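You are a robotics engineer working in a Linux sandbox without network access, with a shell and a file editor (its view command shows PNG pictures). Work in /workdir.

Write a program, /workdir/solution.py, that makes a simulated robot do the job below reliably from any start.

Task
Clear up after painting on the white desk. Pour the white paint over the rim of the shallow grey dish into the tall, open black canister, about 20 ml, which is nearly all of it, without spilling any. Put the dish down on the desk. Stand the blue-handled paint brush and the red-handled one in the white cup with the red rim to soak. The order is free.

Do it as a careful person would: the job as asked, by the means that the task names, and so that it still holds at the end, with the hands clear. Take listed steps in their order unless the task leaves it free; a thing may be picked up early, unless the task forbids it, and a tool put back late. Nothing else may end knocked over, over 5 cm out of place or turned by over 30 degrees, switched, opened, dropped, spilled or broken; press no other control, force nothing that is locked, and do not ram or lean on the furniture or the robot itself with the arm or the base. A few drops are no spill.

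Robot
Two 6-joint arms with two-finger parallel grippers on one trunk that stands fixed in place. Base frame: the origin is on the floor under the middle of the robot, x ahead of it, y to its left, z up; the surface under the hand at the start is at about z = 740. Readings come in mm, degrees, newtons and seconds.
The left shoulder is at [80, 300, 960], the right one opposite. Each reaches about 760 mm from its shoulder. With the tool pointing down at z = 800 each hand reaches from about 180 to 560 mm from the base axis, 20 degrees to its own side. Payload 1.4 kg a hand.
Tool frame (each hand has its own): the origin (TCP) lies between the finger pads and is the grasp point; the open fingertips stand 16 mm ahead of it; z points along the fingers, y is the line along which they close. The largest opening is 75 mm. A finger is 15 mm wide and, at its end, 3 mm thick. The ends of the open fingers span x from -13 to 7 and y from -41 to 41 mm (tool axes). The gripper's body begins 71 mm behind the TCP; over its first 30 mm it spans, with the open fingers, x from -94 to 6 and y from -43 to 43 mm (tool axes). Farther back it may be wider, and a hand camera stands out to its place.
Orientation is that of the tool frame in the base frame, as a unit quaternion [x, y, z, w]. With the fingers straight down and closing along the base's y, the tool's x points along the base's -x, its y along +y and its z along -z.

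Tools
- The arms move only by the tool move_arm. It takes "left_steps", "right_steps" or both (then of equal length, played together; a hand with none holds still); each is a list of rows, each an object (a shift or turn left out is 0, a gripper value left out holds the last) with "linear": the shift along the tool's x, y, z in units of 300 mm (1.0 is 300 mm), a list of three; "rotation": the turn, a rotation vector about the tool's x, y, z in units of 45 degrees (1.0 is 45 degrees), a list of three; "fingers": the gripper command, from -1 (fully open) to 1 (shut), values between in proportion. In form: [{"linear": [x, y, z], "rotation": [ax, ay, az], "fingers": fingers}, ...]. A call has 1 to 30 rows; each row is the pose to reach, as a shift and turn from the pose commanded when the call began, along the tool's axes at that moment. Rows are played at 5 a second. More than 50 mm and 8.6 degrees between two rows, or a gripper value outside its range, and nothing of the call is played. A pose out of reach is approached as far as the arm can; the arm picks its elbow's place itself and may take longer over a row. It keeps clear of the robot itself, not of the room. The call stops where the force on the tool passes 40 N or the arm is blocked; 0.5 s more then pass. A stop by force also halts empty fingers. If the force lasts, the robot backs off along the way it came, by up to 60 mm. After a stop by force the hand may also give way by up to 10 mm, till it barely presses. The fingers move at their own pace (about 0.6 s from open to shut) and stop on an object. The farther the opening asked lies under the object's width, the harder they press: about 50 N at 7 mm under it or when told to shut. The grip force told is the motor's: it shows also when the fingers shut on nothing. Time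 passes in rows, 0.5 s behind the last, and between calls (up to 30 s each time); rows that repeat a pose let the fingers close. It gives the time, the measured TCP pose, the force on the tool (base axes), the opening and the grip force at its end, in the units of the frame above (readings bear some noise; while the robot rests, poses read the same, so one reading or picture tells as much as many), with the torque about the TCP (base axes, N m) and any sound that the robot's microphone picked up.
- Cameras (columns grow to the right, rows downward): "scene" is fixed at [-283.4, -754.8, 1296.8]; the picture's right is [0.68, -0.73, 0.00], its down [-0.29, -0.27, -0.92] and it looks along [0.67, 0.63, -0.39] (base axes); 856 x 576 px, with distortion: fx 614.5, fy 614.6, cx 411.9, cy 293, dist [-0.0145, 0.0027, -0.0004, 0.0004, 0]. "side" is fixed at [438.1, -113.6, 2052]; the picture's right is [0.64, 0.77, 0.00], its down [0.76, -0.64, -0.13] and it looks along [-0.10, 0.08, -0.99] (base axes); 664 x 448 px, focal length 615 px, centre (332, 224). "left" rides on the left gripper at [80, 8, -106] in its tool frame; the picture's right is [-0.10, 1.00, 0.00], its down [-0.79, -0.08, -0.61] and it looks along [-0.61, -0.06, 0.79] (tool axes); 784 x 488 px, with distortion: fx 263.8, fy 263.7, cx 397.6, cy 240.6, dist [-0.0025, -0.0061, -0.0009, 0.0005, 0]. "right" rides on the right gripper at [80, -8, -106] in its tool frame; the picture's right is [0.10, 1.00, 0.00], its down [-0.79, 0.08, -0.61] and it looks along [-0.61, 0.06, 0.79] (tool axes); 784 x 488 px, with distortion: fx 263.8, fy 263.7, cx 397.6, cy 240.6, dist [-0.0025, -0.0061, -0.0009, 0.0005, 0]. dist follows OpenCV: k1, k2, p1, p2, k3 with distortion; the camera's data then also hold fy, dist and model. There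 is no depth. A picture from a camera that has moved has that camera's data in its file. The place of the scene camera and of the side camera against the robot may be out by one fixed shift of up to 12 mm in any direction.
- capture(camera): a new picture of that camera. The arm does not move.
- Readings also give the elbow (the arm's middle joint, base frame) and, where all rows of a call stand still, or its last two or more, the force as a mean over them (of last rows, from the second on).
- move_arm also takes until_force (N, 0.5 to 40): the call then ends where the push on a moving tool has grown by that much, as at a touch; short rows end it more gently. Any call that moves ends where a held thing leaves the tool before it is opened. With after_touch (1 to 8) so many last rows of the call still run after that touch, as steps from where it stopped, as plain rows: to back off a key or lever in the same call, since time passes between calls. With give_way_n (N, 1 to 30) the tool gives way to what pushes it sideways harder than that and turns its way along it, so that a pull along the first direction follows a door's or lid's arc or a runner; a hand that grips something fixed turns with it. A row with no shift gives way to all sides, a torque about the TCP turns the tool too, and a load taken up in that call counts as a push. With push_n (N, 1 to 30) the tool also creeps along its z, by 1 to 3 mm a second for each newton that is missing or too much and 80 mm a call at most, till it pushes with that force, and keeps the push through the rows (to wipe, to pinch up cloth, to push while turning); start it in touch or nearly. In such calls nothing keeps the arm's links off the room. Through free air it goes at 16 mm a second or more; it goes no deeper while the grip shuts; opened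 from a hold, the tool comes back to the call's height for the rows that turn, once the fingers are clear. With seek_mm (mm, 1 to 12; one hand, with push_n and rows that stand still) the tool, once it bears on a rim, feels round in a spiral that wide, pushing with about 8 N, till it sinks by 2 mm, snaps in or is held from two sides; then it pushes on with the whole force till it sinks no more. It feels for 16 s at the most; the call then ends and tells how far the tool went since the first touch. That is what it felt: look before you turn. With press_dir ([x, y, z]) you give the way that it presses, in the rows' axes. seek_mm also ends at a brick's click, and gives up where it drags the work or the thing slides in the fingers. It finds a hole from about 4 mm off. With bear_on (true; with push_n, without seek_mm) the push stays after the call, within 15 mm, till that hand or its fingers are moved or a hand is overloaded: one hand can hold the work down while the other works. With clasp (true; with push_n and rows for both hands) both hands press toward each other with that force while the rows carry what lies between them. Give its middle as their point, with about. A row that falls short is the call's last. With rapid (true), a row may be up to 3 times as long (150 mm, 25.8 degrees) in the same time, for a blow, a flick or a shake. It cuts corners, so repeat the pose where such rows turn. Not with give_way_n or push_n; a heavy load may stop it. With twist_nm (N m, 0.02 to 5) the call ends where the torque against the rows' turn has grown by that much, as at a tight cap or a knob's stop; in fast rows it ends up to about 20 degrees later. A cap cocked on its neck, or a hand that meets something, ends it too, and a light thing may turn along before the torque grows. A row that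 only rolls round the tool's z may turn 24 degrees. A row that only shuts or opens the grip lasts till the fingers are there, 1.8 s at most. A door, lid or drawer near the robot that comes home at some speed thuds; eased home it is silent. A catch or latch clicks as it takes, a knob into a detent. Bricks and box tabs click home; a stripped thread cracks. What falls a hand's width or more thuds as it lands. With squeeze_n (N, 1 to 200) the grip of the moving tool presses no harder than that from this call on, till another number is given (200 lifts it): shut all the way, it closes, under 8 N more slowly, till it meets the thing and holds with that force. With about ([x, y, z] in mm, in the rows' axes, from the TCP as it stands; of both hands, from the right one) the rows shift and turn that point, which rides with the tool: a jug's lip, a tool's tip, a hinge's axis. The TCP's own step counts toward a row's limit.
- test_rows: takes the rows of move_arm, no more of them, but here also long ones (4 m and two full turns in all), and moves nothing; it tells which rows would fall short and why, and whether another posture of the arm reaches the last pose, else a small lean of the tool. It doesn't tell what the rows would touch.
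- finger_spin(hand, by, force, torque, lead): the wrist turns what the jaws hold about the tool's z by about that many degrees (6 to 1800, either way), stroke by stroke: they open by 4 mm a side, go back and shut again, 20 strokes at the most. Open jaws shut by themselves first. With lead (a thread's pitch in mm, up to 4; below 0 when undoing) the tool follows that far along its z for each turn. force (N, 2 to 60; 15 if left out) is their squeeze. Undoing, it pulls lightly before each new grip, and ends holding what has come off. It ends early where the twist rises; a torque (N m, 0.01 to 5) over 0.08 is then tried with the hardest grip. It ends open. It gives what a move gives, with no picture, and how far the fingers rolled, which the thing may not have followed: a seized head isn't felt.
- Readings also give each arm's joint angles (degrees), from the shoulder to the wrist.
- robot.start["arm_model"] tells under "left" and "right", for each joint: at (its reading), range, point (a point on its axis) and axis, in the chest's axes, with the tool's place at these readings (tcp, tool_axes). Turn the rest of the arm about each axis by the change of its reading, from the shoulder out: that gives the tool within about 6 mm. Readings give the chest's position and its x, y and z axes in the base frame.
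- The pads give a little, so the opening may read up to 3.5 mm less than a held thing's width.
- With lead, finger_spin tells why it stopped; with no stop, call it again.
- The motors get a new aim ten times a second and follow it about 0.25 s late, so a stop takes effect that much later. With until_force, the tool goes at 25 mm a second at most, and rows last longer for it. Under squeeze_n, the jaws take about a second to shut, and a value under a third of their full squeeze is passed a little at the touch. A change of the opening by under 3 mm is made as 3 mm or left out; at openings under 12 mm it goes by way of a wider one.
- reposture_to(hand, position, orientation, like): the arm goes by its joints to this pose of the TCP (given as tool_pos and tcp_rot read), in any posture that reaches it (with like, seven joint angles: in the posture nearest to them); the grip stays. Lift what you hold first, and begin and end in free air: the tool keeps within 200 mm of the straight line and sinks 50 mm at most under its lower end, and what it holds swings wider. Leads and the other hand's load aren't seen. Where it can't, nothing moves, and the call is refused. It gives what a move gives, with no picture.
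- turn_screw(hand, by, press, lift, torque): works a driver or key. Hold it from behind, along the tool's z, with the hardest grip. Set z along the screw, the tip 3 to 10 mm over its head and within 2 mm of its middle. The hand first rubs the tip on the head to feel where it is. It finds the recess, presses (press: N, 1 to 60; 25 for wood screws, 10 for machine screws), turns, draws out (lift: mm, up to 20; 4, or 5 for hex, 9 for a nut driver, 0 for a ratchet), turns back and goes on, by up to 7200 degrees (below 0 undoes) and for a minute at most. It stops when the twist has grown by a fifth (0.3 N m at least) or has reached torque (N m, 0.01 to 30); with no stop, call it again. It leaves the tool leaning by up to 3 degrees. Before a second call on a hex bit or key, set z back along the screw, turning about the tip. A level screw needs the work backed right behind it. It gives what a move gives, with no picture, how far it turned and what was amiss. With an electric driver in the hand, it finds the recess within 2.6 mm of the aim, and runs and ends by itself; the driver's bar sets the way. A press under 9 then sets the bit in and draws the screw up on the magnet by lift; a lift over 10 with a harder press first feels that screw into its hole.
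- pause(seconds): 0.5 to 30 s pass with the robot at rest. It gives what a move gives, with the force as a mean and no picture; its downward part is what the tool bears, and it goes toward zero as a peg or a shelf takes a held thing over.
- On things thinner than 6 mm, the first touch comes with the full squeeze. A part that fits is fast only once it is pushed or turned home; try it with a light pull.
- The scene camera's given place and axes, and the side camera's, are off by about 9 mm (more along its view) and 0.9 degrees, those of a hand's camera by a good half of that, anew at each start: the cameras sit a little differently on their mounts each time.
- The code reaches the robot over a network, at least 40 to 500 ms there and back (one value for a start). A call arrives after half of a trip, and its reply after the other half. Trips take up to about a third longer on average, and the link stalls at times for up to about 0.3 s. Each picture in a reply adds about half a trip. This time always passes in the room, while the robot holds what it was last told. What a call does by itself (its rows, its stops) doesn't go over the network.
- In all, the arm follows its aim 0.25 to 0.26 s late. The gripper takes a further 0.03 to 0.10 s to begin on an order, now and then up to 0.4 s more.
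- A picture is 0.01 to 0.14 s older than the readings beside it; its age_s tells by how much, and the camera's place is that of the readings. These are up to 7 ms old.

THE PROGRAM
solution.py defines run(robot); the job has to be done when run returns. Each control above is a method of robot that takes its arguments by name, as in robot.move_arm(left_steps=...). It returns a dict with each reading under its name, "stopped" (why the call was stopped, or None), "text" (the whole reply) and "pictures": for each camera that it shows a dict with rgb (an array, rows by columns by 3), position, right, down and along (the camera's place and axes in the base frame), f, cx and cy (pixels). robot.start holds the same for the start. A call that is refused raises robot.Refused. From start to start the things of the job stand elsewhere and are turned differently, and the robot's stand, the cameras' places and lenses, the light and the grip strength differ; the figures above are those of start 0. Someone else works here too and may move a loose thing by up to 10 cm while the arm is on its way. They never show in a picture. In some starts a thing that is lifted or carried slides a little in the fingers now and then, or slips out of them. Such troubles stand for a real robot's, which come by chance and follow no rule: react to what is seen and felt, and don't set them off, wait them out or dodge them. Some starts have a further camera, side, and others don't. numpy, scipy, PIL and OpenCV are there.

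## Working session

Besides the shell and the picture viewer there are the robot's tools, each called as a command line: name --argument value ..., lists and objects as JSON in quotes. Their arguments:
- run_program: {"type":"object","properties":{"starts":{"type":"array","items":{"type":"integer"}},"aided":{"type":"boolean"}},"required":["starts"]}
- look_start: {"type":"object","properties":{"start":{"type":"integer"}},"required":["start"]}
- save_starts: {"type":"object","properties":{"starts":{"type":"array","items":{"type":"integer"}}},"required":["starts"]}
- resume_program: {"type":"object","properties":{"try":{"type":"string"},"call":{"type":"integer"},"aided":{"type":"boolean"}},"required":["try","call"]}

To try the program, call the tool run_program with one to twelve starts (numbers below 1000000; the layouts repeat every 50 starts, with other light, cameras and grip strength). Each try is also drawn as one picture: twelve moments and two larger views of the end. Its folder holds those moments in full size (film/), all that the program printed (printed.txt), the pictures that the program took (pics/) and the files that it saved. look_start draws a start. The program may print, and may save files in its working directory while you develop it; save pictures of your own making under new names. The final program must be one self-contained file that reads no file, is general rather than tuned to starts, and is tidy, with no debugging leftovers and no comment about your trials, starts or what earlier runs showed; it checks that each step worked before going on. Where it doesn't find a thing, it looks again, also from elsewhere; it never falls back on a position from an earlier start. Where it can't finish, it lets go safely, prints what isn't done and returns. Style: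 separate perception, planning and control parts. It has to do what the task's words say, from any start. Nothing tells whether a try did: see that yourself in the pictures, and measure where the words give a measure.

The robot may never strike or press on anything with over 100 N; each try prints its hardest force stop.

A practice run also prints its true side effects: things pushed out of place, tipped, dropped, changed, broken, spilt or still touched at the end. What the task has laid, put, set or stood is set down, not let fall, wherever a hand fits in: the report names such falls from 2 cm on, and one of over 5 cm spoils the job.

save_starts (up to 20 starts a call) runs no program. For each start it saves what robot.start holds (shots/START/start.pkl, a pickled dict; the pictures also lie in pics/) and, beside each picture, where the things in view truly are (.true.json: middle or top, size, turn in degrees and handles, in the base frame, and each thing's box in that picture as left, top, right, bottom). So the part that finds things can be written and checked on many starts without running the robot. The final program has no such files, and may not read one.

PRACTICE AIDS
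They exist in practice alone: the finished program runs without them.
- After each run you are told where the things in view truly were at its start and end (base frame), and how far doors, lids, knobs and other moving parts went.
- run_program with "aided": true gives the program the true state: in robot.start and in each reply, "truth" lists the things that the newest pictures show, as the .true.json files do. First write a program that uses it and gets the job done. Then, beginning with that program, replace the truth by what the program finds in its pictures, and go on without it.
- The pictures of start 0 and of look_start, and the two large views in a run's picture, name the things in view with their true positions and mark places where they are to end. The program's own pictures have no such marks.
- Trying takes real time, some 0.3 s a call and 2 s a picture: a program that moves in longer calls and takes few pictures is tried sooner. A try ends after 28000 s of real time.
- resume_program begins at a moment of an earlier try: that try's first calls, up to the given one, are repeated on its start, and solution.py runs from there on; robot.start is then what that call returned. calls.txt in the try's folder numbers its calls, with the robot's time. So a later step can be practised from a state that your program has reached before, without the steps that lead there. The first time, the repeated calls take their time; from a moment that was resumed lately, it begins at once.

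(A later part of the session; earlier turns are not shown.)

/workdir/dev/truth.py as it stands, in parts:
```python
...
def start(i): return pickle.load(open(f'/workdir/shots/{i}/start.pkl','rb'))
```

View /workdir/view/a.png

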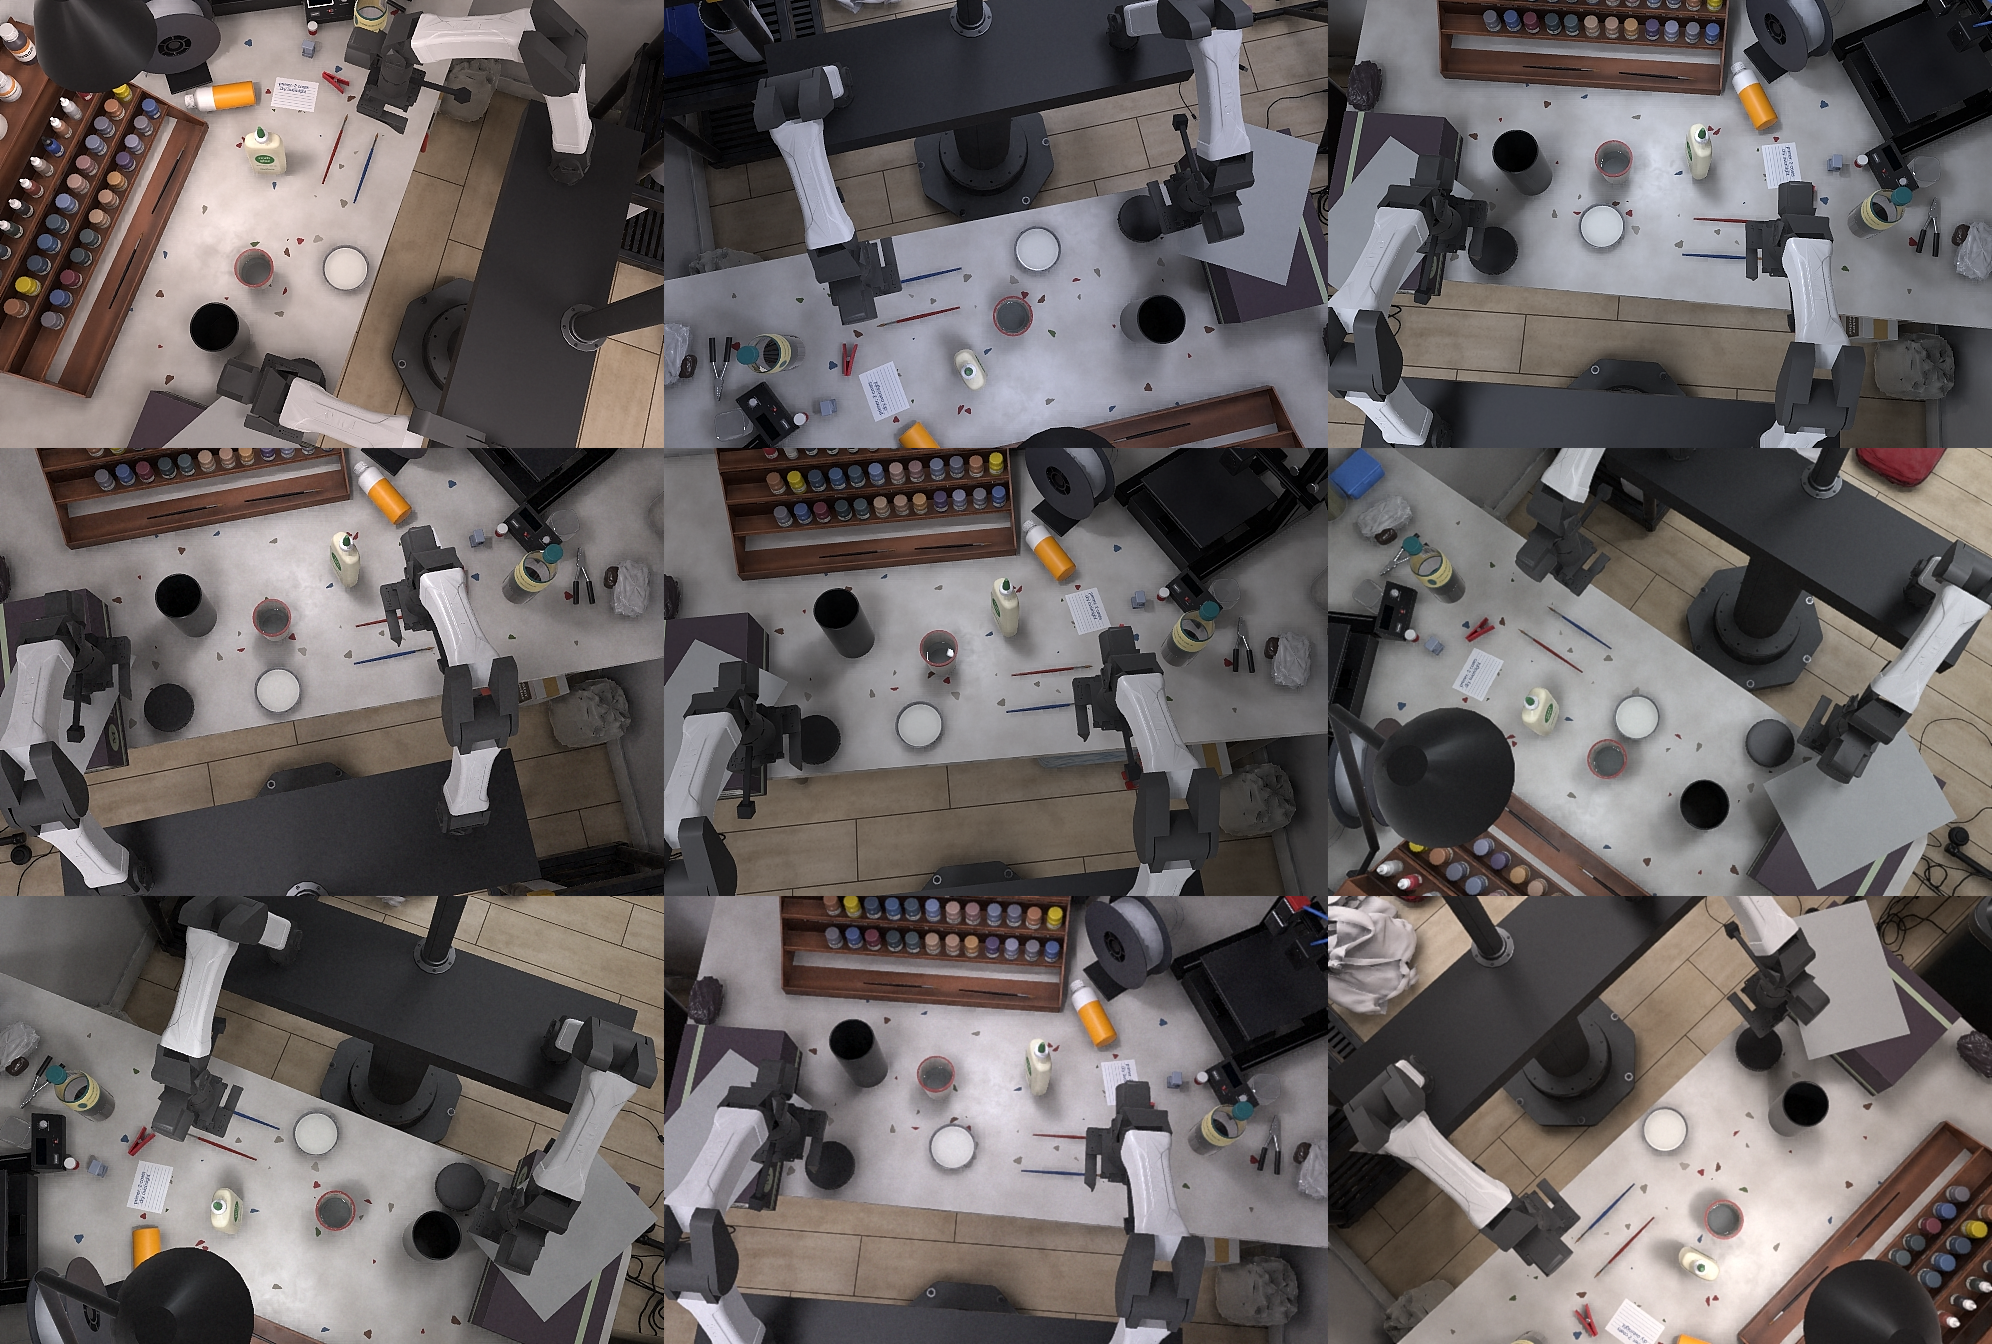

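View /workdir/view/b.png

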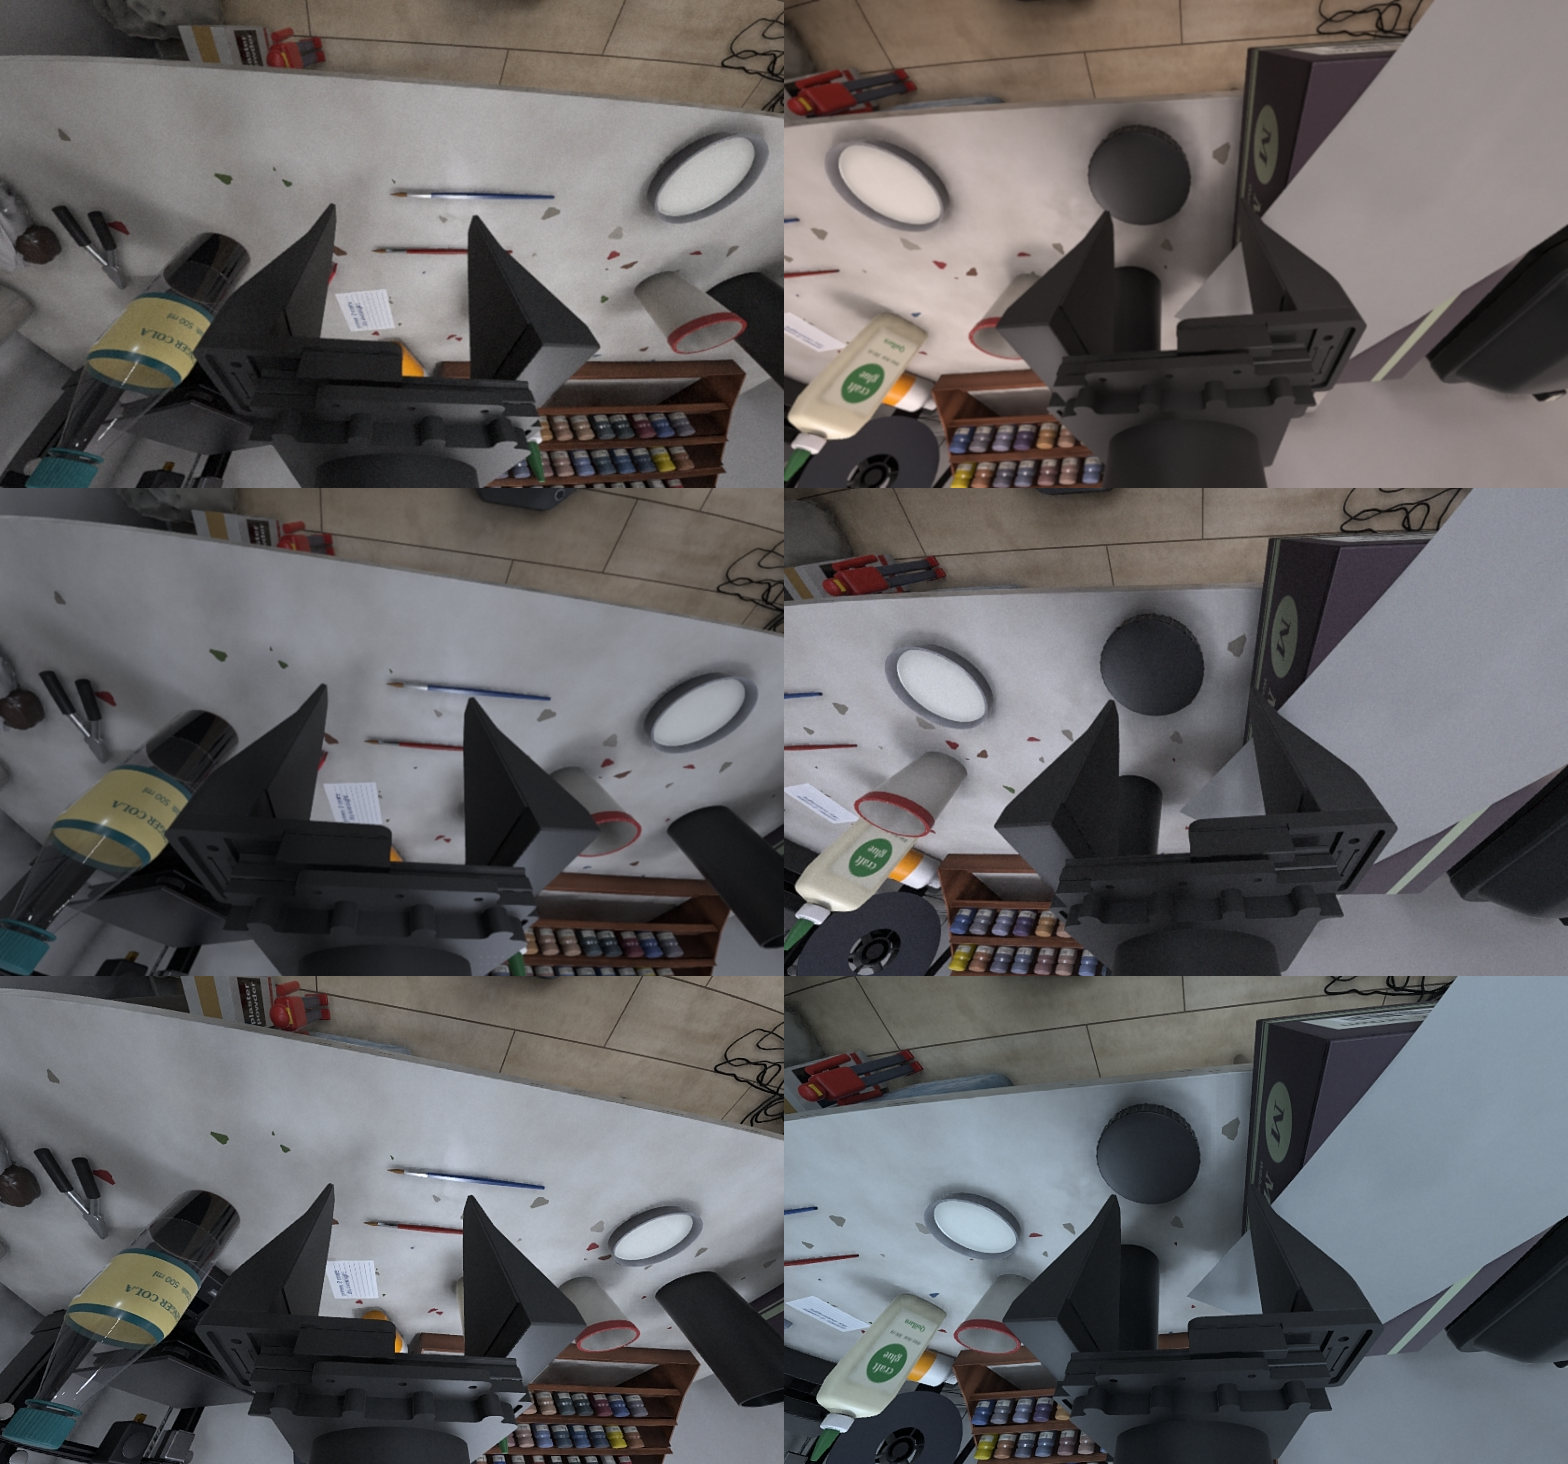

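View /workdir/view/c.png

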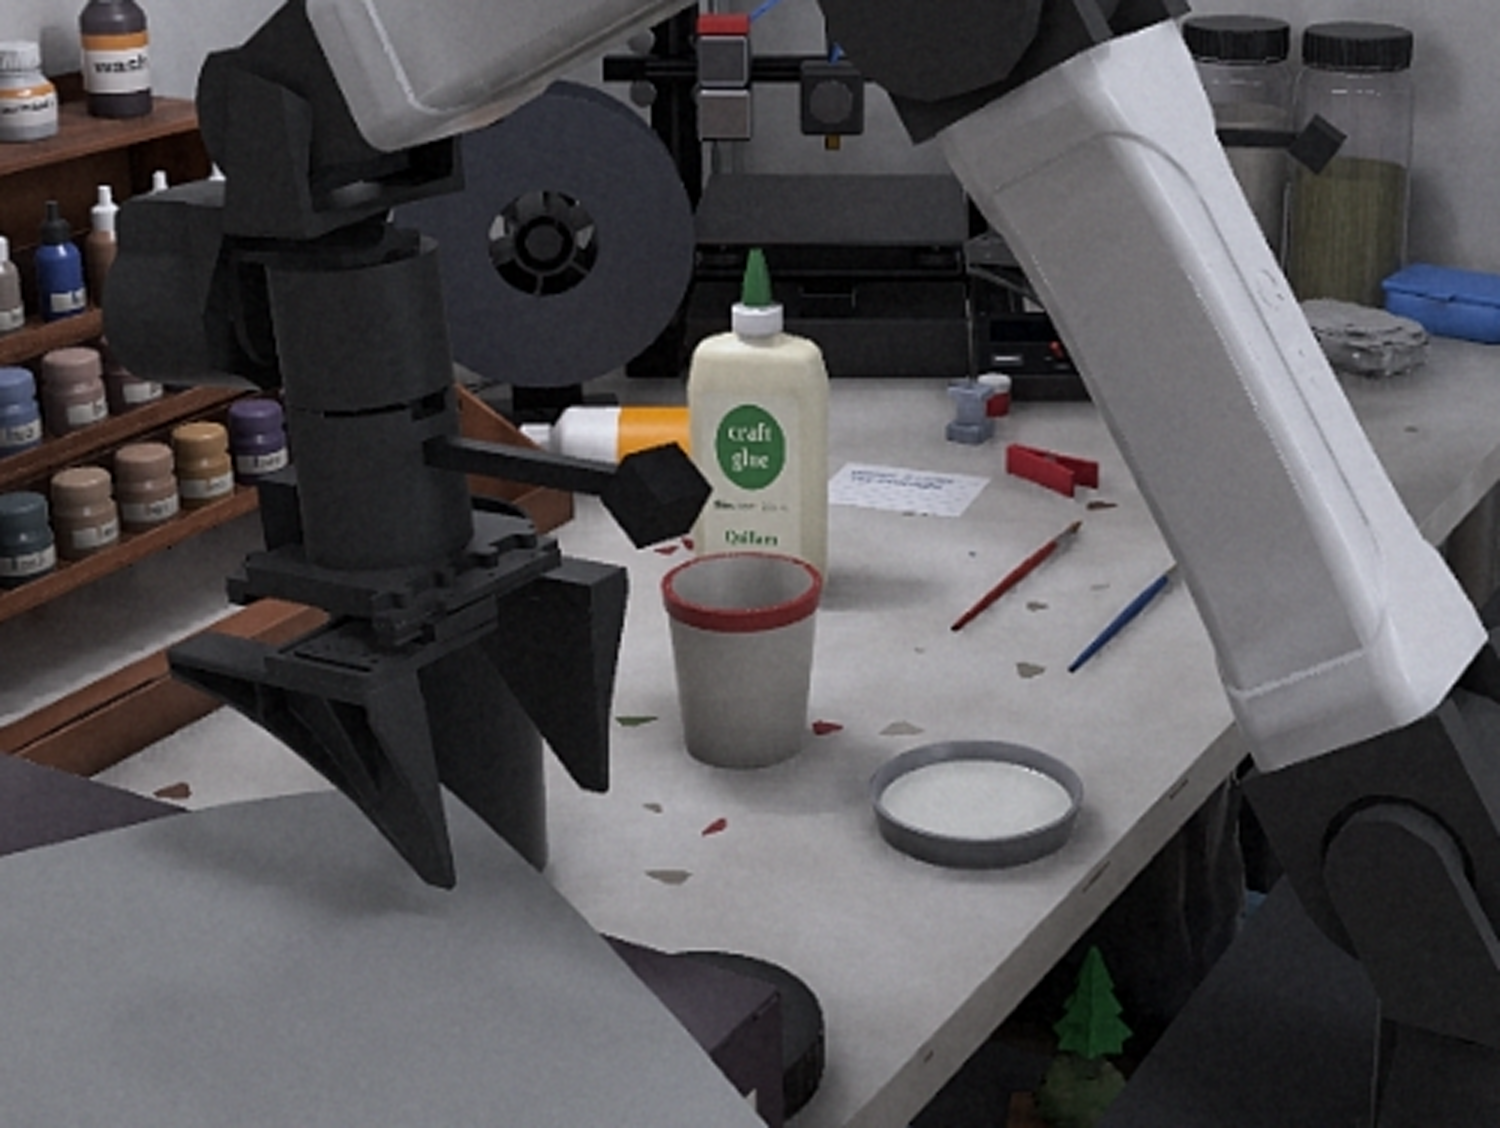

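```bash
cd /workdir; cat > solution.py <<'E'
import numpy as np, time, os, pickle
from scipy.spatial.transform import Rotation as Ro
def run(robot):
    print(os.getcwd(), [a for a in dir(robot) if not a.startswith('_')])
    print(robot.start.keys())
    t=time.time()
    r=robot.move_arm(left_steps=[{"linear":[0,0,-0.1]},{"linear":[0,0,-0.2]},{"linear":[0,0,-0.3]}])
    print(time.time()-t, r['text']); print(r.keys(), r['pictures'].keys(), type(r['pictures']))
    t=time.time()
    r=robot.pause(seconds=1); print(time.time()-t, r['text'])
    t=time.time()
    r=robot.move_arm(left_steps=[{"linear":[0,0,0],"fingers":1}],right_steps=[{"fingers":1}])
    print(time.time()-t, r['text']); print(r['pictures'].keys())
    t=time.time()
    r=robot.capture(camera='left'); print(time.time()-t, r['text']); print(r.keys(), r['pictures'].keys())
    print(r.get('truth'))
    r=robot.test_rows(left_steps=[{"linear":[-1.0,0,0]}]); print(r)
    r=robot.test_rows(left_steps=[{"linear":[0,-0.5,0]}]); print(r)
    for k in range(6):
        r=robot.move_arm(left_steps=[{"linear":[0,-2/300,0]}]); print(r['time'],r['left_tool_pos'],r['left_tcp_rot'],r['left_joint angles'],r['left_force'])
    for k in range(6):
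        r=robot.move_arm(left_steps=[{"linear":[0,2/300,0]}]); print(r['time'],r['left_tool_pos'],r['left_tcp_rot'],r['left_joint angles'],r['left_force'])
    for k in range(8):
        r=robot.move_arm(left_steps=[{"linear":[0,0,2/300]}]); print(r['time'],r['left_tool_pos'],r['left_tcp_rot'],r['left_joint angles'],r['left_force'])
    for k in range(8):
        r=robot.move_arm(left_steps=[{"linear":[0,0,-2/300]}]); print(r['time'],r['left_tool_pos'],r['left_tcp_rot'],r['left_joint angles'],r['left_force'])
E
```

```text
(no output)
```

run_program --starts '[0]' --aided true

```text
start 0: the program ran to its end; ended at 29 s after 34 calls; force stops 0; side effects: none; picture: runs/004_start0/film.png
truly, at the start (base frame, mm): mixing dish middle [469.0, 10.0, 748.0], turned 83.0 degrees; canister middle [492.0, 192.0, 820.0], turned -5.0 degrees; white hobby desk top [460.0, 0.0, 740.0], turned -180.0 degrees; paint brush middle [401.0, -219.0, 743.0], turned 180.0 degrees; rinsing cup middle [605.0, -23.0, 783.0], turned -111.0 degrees; paint brush middle [481.0, -239.0, 743.0], turned -180.0 degrees; canister lid middle [380.0, 270.0, 751.0], turned -180.0 degrees; paper sheet middle [400.0, 458.0, 862.0], its own corners [[581.0, 475.0, 862.0], [324.0, 623.0, 861.0], [219.0, 441.0, 859.0], [476.0, 294.0, 851.0]], 100% lying open; shoe box lid middle [454.0, 474.0, 861.0], turned to -0.0 degrees (shut 0.0, open 125.0); bag clip middle [537.0, -390.0, 749.0], turned 165.0 degrees; shoe box middle [454.0, 474.0, 799.0], turned -180.0 degrees; bag clip jaw middle [535.0, -402.0, 749.0], turned to -0.0 degrees (shut 0.0, open 32.0); soda bottle middle [495.0, -515.0, 852.0], turned -165.0 degrees; lid middle [495.0, -515.0, 959.0], turned -165.0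 degrees; glue cap middle [606.0, -150.0, 928.0], turned -162.0 degrees; paper note middle [614.0, -337.0, 741.0], its own corners [[657.0, -292.0, 740.0], [558.0, -309.0, 740.0], [571.0, -383.0, 740.0], [670.0, -365.0, 740.0]], 100% lying open
truly, at the end (base frame, mm): mixing dish middle [469.0, 10.0, 748.0], turned 83.0 degrees; canister middle [492.0, 192.0, 820.0], turned -5.0 degrees; white hobby desk top [460.0, 0.0, 740.0], turned -180.0 degrees; paint brush middle [401.0, -219.0, 743.0], turned 180.0 degrees; rinsing cup middle [605.0, -23.0, 783.0], turned -111.0 degrees; paint brush middle [481.0, -239.0, 743.0], turned -180.0 degrees; paper sheet middle [400.0, 458.0, 862.0], its own corners [[581.0, 475.0, 862.0], [324.0, 623.0, 861.0], [219.0, 441.0, 859.0], [476.0, 294.0, 851.0]], 100% lying open; bag clip middle [537.0, -390.0, 749.0], turned 165.0 degrees; bag clip jaw middle [535.0, -402.0, 749.0], turned to -0.0 degrees (shut 0.0, open 32.0); shoe box lid middle [454.0, 474.0, 861.0], turned to -0.0 degrees (shut 0.0, open 125.0); canister lid middle [380.0, 270.0, 751.0], turned -180.0 degrees; soda bottle middle [495.0, -515.0, 852.0], turned -165.0 degrees; lid middle [495.0, -515.0, 959.0], turned -165.0 degrees; glue cap middle [606.0, -150.0, 928.0], turned -162.0 degrees; paper note middle [614.0, -337.0, 741.0], its own corners [[657.0, -292.0, 740.0], [558.0, -309.0, 740.0], [571.0, -383.0, 740.0], [670.0, -365.0, 740.0]], 100% lying open; glue bottle middle [606.0, -150.0, 826.0], turned -162.0 degrees
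truly, parts that move: shoe box lid turns from 0 (shut) to 125 (open) degrees: -0 at the start, -0 to -0 on the way, -0 at the end; bag clip jaw turns from 0 (shut) to 32 (open) degrees: -0 at the start, -0 to -0 on the way, -0 at the end
0.012] [1.0, 25.6, 0.0, 73.5, 82.3, 89.7, 1.1] [3.4, -0.2, 2.4]
11.4 [394.9, 293.0, 979.4] [-0.002, 1.0, -0.003, -0.012] [0.9, 25.5, 0.0, 73.6, 82.3, 89.7, 1.1] [4.7, -1.2, 3.2]
12.2 [394.6, 293.6, 978.8] [-0.001, 1.0, -0.003, -0.014] [0.8, 25.5, 0.0, 73.8, 82.2, 89.7, 0.9] [6.1, 0.0, 2.0]
13.1 [394.4, 296.7, 979.0] [-0.001, 1.0, -0.003, -0.013] [0.4, 25.5, 0.0, 73.8, 82.3, 89.7, 0.5] [1.0, -1.6, 0.4]
13.9 [394.7, 298.8, 979.0] [-0.001, 1.0, -0.003, -0.013] [0.0, 25.5, 0.0, 73.8, 82.3, 89.7, 0.2] [0.2, -0.3, -0.6]
14.8 [395.1, 300.1, 979.0] [-0.002, 1.0, -0.003, -0.012] [-0.2, 25.5, 0.0, 73.8, 82.2, 89.7, 0.0] [3.8, -0.7, 2.0]
15.7 [395.3, 300.2, 978.5] [-0.002, 1.0, -0.003, -0.012] [-0.2, 25.5, 0.0, 73.9, 82.0, 89.7, 0.0] [3.2, -0.7, 1.2]
16.5 [395.5, 300.3, 976.4] [-0.002, 1.0, -0.003, -0.012] [-0.2, 25.4, 0.0, 74.4, 81.5, 89.7, 0.0] [3.8, 0.0, 1.7]
17.3 [395.0, 300.7, 973.1] [-0.001, 1.0, -0.003, -0.013] [-0.3, 25.4, 0.0, 75.3, 80.8, 89.7, -0.1] [5.1, -0.7, 0.7]
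18.2 [394.9, 300.9, 971.9] [-0.001, 1.0, -0.003, -0.013] [-0.3, 25.4, 0.0, 75.5, 80.6, 89.7, -0.1] [4.1, -1.2, 0.2]
19.0 [395.8, 300.6, 969.9] [-0.001, 1.0, -0.002, -0.011] [-0.3, 25.4, 0.0, 76.0, 80.0, 89.7, -0.1] [4.7, -0.9, 1.6]
19.9 [395.0, 300.7, 967.2] [-0.001, 1.0, -0.002, -0.012] [-0.2, 25.4, 0.0, 76.6, 79.4, 89.7, -0.1] [4.3, -0.5, 1.2]
20.7 [395.4, 300.5, 965.6] [-0.001, 1.0, -0.002, -0.012] [-0.2, 25.4, 0.0, 77.0, 79.1, 89.7, -0.1] [3.6, -0.2, 1.2]
21.6 [394.9, 300.5, 963.0] [-0.001, 1.0, -0.003, -0.013] [-0.2, 25.3, 0.0, 77.7, 78.5, 89.7, -0.1] [6.2, -0.3, 2.2]
22.4 [394.8, 300.9, 963.1] [-0.001, 1.0, -0.003, -0.013] [-0.3, 25.3, 0.0, 77.7, 78.5, 89.7, -0.1] [-0.1, -0.8, -0.3]
23.3 [394.2, 300.5, 963.2] [-0.001, 1.0, -0.003, -0.014] [-0.2, 25.3, 0.0, 77.6, 78.7, 89.7, -0.1] [0.9, -0.3, -2.0]
24.2 [394.0, 300.0, 965.4] [0.0, 1.0, -0.003, -0.015] [-0.1, 25.3, 0.0, 77.1, 79.2, 89.7, -0.1] [-4.4, -0.2, -4.5]
25.0 [393.6, 300.4, 966.7] [-0.001, 1.0, -0.003, -0.016] [-0.2, 25.3, 0.0, 76.9, 79.6, 89.7, -0.1] [-1.5, -0.3, -2.0]
25.9 [394.2, 300.5, 970.0] [-0.001, 1.0, -0.003, -0.014] [-0.2, 25.3, 0.0, 76.1, 80.2, 89.7, -0.1] [-1.7, -0.6, -3.2]
26.7 [394.1, 300.6, 972.3] [-0.001, 1.0, -0.003, -0.014] [-0.2, 25.3, 0.0, 75.6, 80.7, 89.7, -0.1] [-0.7, -0.1, -2.8]
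27.6 [394.3, 300.7, 974.2] [-0.001, 1.0, -0.003, -0.014] [-0.2, 25.3, 0.0, 75.1, 81.2, 89.7, -0.1] [-1.0, -0.1, -1.8]
28.4 [394.2, 300.7, 976.7] [-0.001, 1.0, -0.003, -0.013] [-0.3, 25.4, 0.0, 74.5, 81.7, 89.7, -0.1] [-1.2, -0.3, -1.8]
```

```bash
cd /workdir; ls runs/004_start0 runs/004_start0/*/ | head -60; cut -c1-900 runs/004_start0/printed.txt | head -120; head -8 runs/004_start0/calls.txt
```

```text
runs/004_start0:
calls.txt
film
film.png
pics
printed.txt
solution.py

runs/004_start0/film/:
00_0s.png
01_5s.png
02_5s.png
03_11s.png
04_11s.png
05_16s.png
06_16s.png
07_21s.png
08_21s.png
09_26s.png
10_26s.png
11_29s.png

runs/004_start0/pics/:
000_left.json
000_left.png
000_right.json
000_right.png
000_scene.json
000_scene.png
000_side.json
000_side.png
004_left.json
004_left.png
/workdir/runs/004_start0 ['Refused', 'start']
dict_keys(['stopped', 'text', 'time', 'left_tool_pos', 'left_tcp_rot', 'left_force', 'left_ft_torque', 'left_width', 'left_finger_force', 'left_joint angles', 'left_elbow', 'right_tool_pos', 'right_tcp_rot', 'right_force', 'right_ft_torque', 'right_width', 'right_finger_force', 'right_joint angles', 'right_elbow', 'chest position', 'chest axes', 'truth', 'pictures', 'arm_model'])
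0.4428989887237549 time: 1.2
left_tool_pos: [394.7, 301.4, 977.1]
left_tcp_rot: [-0.001, 1.0, -0.003, -0.015]
left_force: [-4.6, 0.4, -3.2]
left_ft_torque: [-0.04, -0.09, 0.02]
left_width: 75.1
left_finger_force: 0.0
left_joint angles: [-0.3, 25.7, 0.0, 74.0, 82.1, 89.7, -0.3]
left_elbow: [195.0, 301.0, 1198.0]
right_tool_pos: [396.8, -303.0, 884.2]
right_tcp_rot: [0.0, 1.0, -0.003, -0.001]
right_force: [-0.2, 0.1, 0.2]
right_ft_torque: [-0.01, 0.0, -0.03]
right_width: 75.1
right_finger_force: 0.0
right_joint angles: [-0.3, 26.8, 0.0, 93.3, 59.9, 90.4, -0.3]
right_elbow: [199.0, -301.0, 1196.1]
left joints allow a turn about the tool's z of: [120.0, -120.0]
chest position: [0.0, -0.1, 960.1]
chest axes: [[1.0, 0.0, 0.0], [0.0, 1.0, 0.0], [0.0, 0.0, 1.0]]
dict_keys(['stopped', 'text', 'time', 'left_tool_pos', 'left_tcp_rot', 'left_force', 'left_ft_torque', 'left_width', 'left_finger_force', 'left_joint angles', 'left_elbow', 'right_tool_pos', 'right_tcp_rot', 'right_force', 'right_ft_torque', 'right_width', 'right_finger_force', 'right_joint angles', 'right_elbow', "left joints allow a turn about the tool's z of", 'chest position', 'chest axes', 'truth', 'pictures']) dict_keys([]) <class 'dict'>
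0.4171757698059082 time: 2.9
left_tool_pos: [395.0, 302.0, 977.0]
left_tcp_rot: [-0.002, 1.0, -0.003, -0.015]
left_force: [-1.2, -0.7, -2.0]
left_mean force: [-0.86, -0.18, -1.84]
left_ft_torque: [-0.01, -0.06, -0.01]
left_width: 75.1
left_finger_force: 0.1
left_joint angles: [-0.4, 25.7, 0.0, 73.9, 82.1, 89.7, -0.3]
left_elbow: [194.0, 300.9, 1198.1]
right_tool_pos: [396.8, -303.0, 884.2]
right_tcp_rot: [0.0, 1.0, -0.003, -0.001]
right_force: [0.1, -0.4, 0.2]
right_mean force: [-0.13, -0.23, -0.03]
right_ft_torque: [-0.02, 0.01, -0.03]
right_width: 75.1
right_finger_force: 0.0
right_joint angles: [-0.3, 26.8, 0.0, 93.3, 59.9, 90.4, -0.3]
right_elbow: [199.0, -301.0, 1196.1]
chest position: [0.0, -0.1, 960.1]
chest axes: [[1.0, 0.0, 0.0], [0.0, 1.0, 0.0], [0.0, 0.0, 1.0]]
0.3649170398712158 time: 4.1
left_tool_pos: [395.4, 302.5, 978.8]
left_tcp_rot: [-0.002, 1.0, -0.003, -0.014]
left_force: [-1.5, -0.7, -1.9]
left_mean force: [-3.69, -0.1, -3.3]
left_ft_torque: [0.0, -0.04, 0.0]
left_width: 0.0
left_finger_force: 38.1
left_joint angles: [-0.5, 25.7, 0.0, 73.5, 82.4, 89.7, -0.3]
left_elbow: [195.0, 300.9, 1198.2]
right_tool_pos: [396.8, -303.2, 884.2]
right_tcp_rot: [0.0, 1.0, -0.003, -0.001]
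right_force: [-0.2, -0.2, -0.2]
right_mean force: [-0.26, 0.01, -0.3]
right_ft_torque: [0.02, 0.02, -0.04]
right_width: 0.0
right_finger_force: 38.5
right_joint angles: [-0.3, 26.8, 0.0, 93.3, 59.9, 90.4, -0.3]
right_elbow: [199.0, -301.0, 1196.1]
left joints allow a turn about the tool's z of: [120.0, -120.0]
right joints allow a turn about the tool's z of: [120.0, -120.0]
chest position: [0.0, -0.1, 960.1]
chest axes: [[1.0, 0.0, 0.0], [0.0, 1.0, 0.0], [0.0, 0.0, 1.0]]
dict_keys([])
0.6196274757385254 taken
dict_keys(['stopped', 'text', 'taken', 'truth', 'pictures']) dict_keys(['left'])
[{'name': 'mixing dish', 'centre': [469.0, 10.0, 748.0], 'size': [100.0, 98.0, 17.0], 'yaw': 83.0, 'tilt': 0, 'foot_top_z': [740.0, 757.0]}, {'name': 'canister', 'centre': [492.0, 192.0, 820.0], 'size': [90.0, 90.0, 160.0], 'yaw': -5.0, 'tilt': 0, 'foot_top_z': [740.0, 900.0]}, {'name': 'white hobby desk', 'top': [460.0, 0.0, 740.0], 'size': [280.0, 1100.0], 'yaw': -180.0}, {'name': 'paint brush', 'centre': [401.0, -219.0, 743.0], 'size': [7.0, 8.0, 178.0], 'yaw': 180.0, 'tilt': 89, 'foot_top_z': [737.0, 750.0]}, {'name': 'rinsing cup', 'centre': [605.0, -23.0, 783.0], 'size': [76.0, 74.0, 85.0], 'yaw': -111.0, 'tilt': 0, 'foot_top_z': [740.0, 825.0]}, {'name': 'paint brush', 'centre': [481.0, -239.0, 743.0], 'size': [7.0, 8.0, 178.0], 'yaw': -180.0, 'tilt': 89, 'foot_top_z': [737.0, 750.0]}, {'name': 'paper sheet', 'centre': [400.0, 458.0, 862.0], 'corners': [[476.0, 294.0, 851.0], [581
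{'stopped': None, 'text': 'left hand would fall short: row 1 (row 1: joint 4 at its end (1 is at the shoulder); short by 259.0 mm and 0.0 degrees; no clear posture reaches the last pose from here)', 'left hand would fall short': 'row 1 (row 1: joint 4 at its end (1 is at the shoulder); short by 259.0 mm and 0.0 degrees; no clear posture reaches the last pose from here)', 'truth': [{'name': 'mixing dish', 'centre': [469.0, 10.0, 748.0], 'size': [100.0, 98.0, 17.0], 'yaw': 83.0, 'tilt': 0, 'foot_top_z': [740.0, 757.0]}, {'name': 'canister', 'centre': [492.0, 192.0, 820.0], 'size': [90.0, 90.0, 160.0], 'yaw': -5.0, 'tilt': 0, 'foot_top_z': [740.0, 900.0]}, {'name': 'white hobby desk', 'top': [460.0, 0.0, 740.0], 'size': [280.0, 1100.0], 'yaw': -180.0}, {'name': 'paint brush', 'centre': [401.0, -219.0, 743.0], 'size': [7.0, 8.0, 178.0], 'yaw': 180.0, 'tilt': 89, 'foot_top_z': [737.0, 750.0]}
{'stopped': None, 'text': 'every row is in reach', 'every row is in reach': '', 'truth': [{'name': 'mixing dish', 'centre': [469.0, 10.0, 748.0], 'size': [100.0, 98.0, 17.0], 'yaw': 83.0, 'tilt': 0, 'foot_top_z': [740.0, 757.0]}, {'name': 'canister', 'centre': [492.0, 192.0, 820.0], 'size': [90.0, 90.0, 160.0], 'yaw': -5.0, 'tilt': 0, 'foot_top_z': [740.0, 900.0]}, {'name': 'white hobby desk', 'top': [460.0, 0.0, 740.0], 'size': [280.0, 1100.0], 'yaw': -180.0}, {'name': 'paint brush', 'centre': [401.0, -219.0, 743.0], 'size': [7.0, 8.0, 178.0], 'yaw': 180.0, 'tilt': 89, 'foot_top_z': [737.0, 750.0]}, {'name': 'rinsing cup', 'centre': [605.0, -23.0, 783.0], 'size': [76.0, 74.0, 85.0], 'yaw': -111.0, 'tilt': 0, 'foot_top_z': [740.0, 825.0]}, {'name': 'paint brush', 'centre': [481.0, -239.0, 743.0], 'size': [7.0, 8.0, 178.0], 'yaw': -180.0, 'tilt': 89, 'foot_top_z': [737.0, 750.0]}, {'name'
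5.4 [395.6, 300.8, 979.4] [0.0, 1.0, -0.003, -0.013] [-0.3, 25.7, 0.0, 73.4, 82.4, 89.7, -0.3] [3.4, 0.1, 0.2]
6.3 [395.8, 300.3, 979.3] [0.0, 1.0, -0.003, -0.013] [-0.2, 25.7, 0.0, 73.4, 82.4, 89.7, -0.1] [1.4, 1.0, -0.7]
7.1 [395.9, 297.8, 979.3] [0.0, 1.0, -0.003, -0.013] [0.2, 25.7, 0.0, 73.4, 82.4, 89.7, 0.2] [-0.7, 0.7, -0.4]
8.0 [395.6, 295.9, 979.2] [0.0, 1.0, -0.003, -0.013] [0.5, 25.7, 0.0, 73.5, 82.3, 89.7, 0.5] [4.0, 0.0, 0.9]
8.8 [395.6, 293.5, 979.4] [0.001, 1.0, -0.003, -0.013] [0.9, 25.7, 0.0, 73.4, 82.4, 89.7, 0.8] [3.2, 0.9, -0.4]
9.7 [395.4, 291.4, 979.5] [0.0, 1.0, -0.003, -0.012] [1.2, 25.6, 0.0, 73.5, 82.3, 89.7, 1.1] [2.3, 1.3, 0.2]
10.5 [395.5, 292.1, 979.5] [-0.001, 1.0, -0.003, -0.012] [1.0, 25.6, 0.0, 73.5, 82.3, 89.7, 1.1] [3.4, -0.2, 2.4]
11.4 [394.9, 293.0, 979.4] [-0.002, 1.0, -0.003, -0.012] [0.9, 25.5, 0.0, 73.6, 82.3, 89.7, 1.1] [4.7, -1.2, 3.2]
12.2 [394.6, 293.6, 978.8] [-0.001, 1.0, -0.003, -0.014] [0.8, 25.5, 0.0, 73.8, 82.2, 89.7, 0.9] [6.1, 0.0, 2.0]
13.1 [394.4, 296.7, 979.0] [-0.001, 1.0, -0.003, -0.013] [0.4, 25.5, 0.0, 73.8, 82.3, 89.7, 0.5] [1.0, -1.6, 0.4]
13.9 [394.7, 298.8, 979.0] [-0.001, 1.0, -0.003, -0.013] [0.0, 25.5, 0.0, 73.8, 82.3, 89.7, 0.2] [0.2, -0.3, -0.6]
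14.8 [395.1, 300.1, 979.0] [-0.002, 1.0, -0.003, -0.012] [-0.2, 25.5, 0.0, 73.8, 82.2, 89.7, 0.0] [3.8, -0.7, 2.0]
15.7 [395.3, 300.2, 978.5] [-0.002, 1.0, -0.003, -0.012] [-0.2, 25.5, 0.0, 73.9, 82.0, 89.7, 0.0] [3.2, -0.7, 1.2]
16.5 [395.5, 300.3, 976.4] [-0.002, 1.0, -0.003, -0.012] [-0.2, 25.4, 0.0, 74.4, 81.5, 89.7, 0.0] [3.8, 0.0, 1.7]
17.3 [395.0, 300.7, 973.1] [-0.001, 1.0, -0.003, -0.013] [-0.3, 25.4, 0.0, 75.3, 80.8, 89.7, -0.1] [5.1, -0.7, 0.7]
18.2 [394.9, 300.9, 971.9] [-0.001, 1.0, -0.003, -0.013] [-0.3, 25.4, 0.0, 75.5, 80.6, 89.7, -0.1] [4.1, -1.2, 0.2]
19.0 [395.8, 300.6, 969.9] [-0.001, 1.0, -0.002, -0.011] [-0.3, 25.4, 0.0, 76.0, 80.0, 89.7, -0.1] [4.7, -0.9, 1.6]
19.9 [395.0, 300.7, 967.2] [-0.001, 1.0, -0.002, -0.012] [-0.2, 25.4, 0.0, 76.6, 79.4, 89.7, -0.1] [4.3, -0.5, 1.2]
20.7 [395.4, 300.5, 965.6] [-0.001, 1.0, -0.002, -0.012] [-0.2, 25.4, 0.0, 77.0, 79.1, 89.7, -0.1] [3.6, -0.2, 1.2]
21.6 [394.9, 300.5, 963.0] [-0.001, 1.0, -0.003, -0.013] [-0.2, 25.3, 0.0, 77.7, 78.5, 89.7, -0.1] [6.2, -0.3, 2.2]
22.4 [394.8, 300.9, 963.1] [-0.001, 1.0, -0.003, -0.013] [-0.3, 25.3, 0.0, 77.7, 78.5, 89.7, -0.1] [-0.1, -0.8, -0.3]
23.3 [394.2, 300.5, 963.2] [-0.001, 1.0, -0.003, -0.014] [-0.2, 25.3, 0.0, 77.6, 78.7, 89.7, -0.1] [0.9, -0.3, -2.0]
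24.2 [394.0, 300.0, 965.4] [0.0, 1.0, -0.003, -0.015] [-0.1, 25.3, 0.0, 77.1, 79.2, 89.7, -0.1] [-4.4, -0.2, -4.5]
25.0 [393.6, 300.4, 966.7] [-0.001, 1.0, -0.003, -0.016] [-0.2, 25.3, 0.0, 76.9, 79.6, 89.7, -0.1] [-1.5, -0.3, -2.0]
25.9 [394.2, 300.5, 970.0] [-0.001, 1.0, -0.003, -0.014] [-0.2, 25.3, 0.0, 76.1, 80.2, 89.7, -0.1] [-1.7, -0.6, -3.2]
26.7 [394.1, 300.6, 972.3] [-0.001, 1.0, -0.003, -0.014] [-0.2, 25.3, 0.0, 75.6, 80.7, 89.7, -0.1] [-0.7, -0.1, -2.8]
27.6 [394.3, 300.7, 974.2] [-0.001, 1.0, -0.003, -0.014] [-0.2, 25.3, 0.0, 75.1, 81.2, 89.7, -0.1] [-1.0, -0.1, -1.8]
28.4 [394.2, 300.7, 976.7] [-0.001, 1.0, -0.003, -0.013] [-0.3, 25.4, 0.0, 74.5, 81.7, 89.7, -0.1] [-1.2, -0.3, -1.8]
1 1.2 s move_arm
2 2.9 s pause
3 4.1 s move_arm
4 4.2 s capture
5 4.5 s test_rows
6 4.6 s test_rows
7 5.4 s move_arm
8 6.3 s move_arm
```

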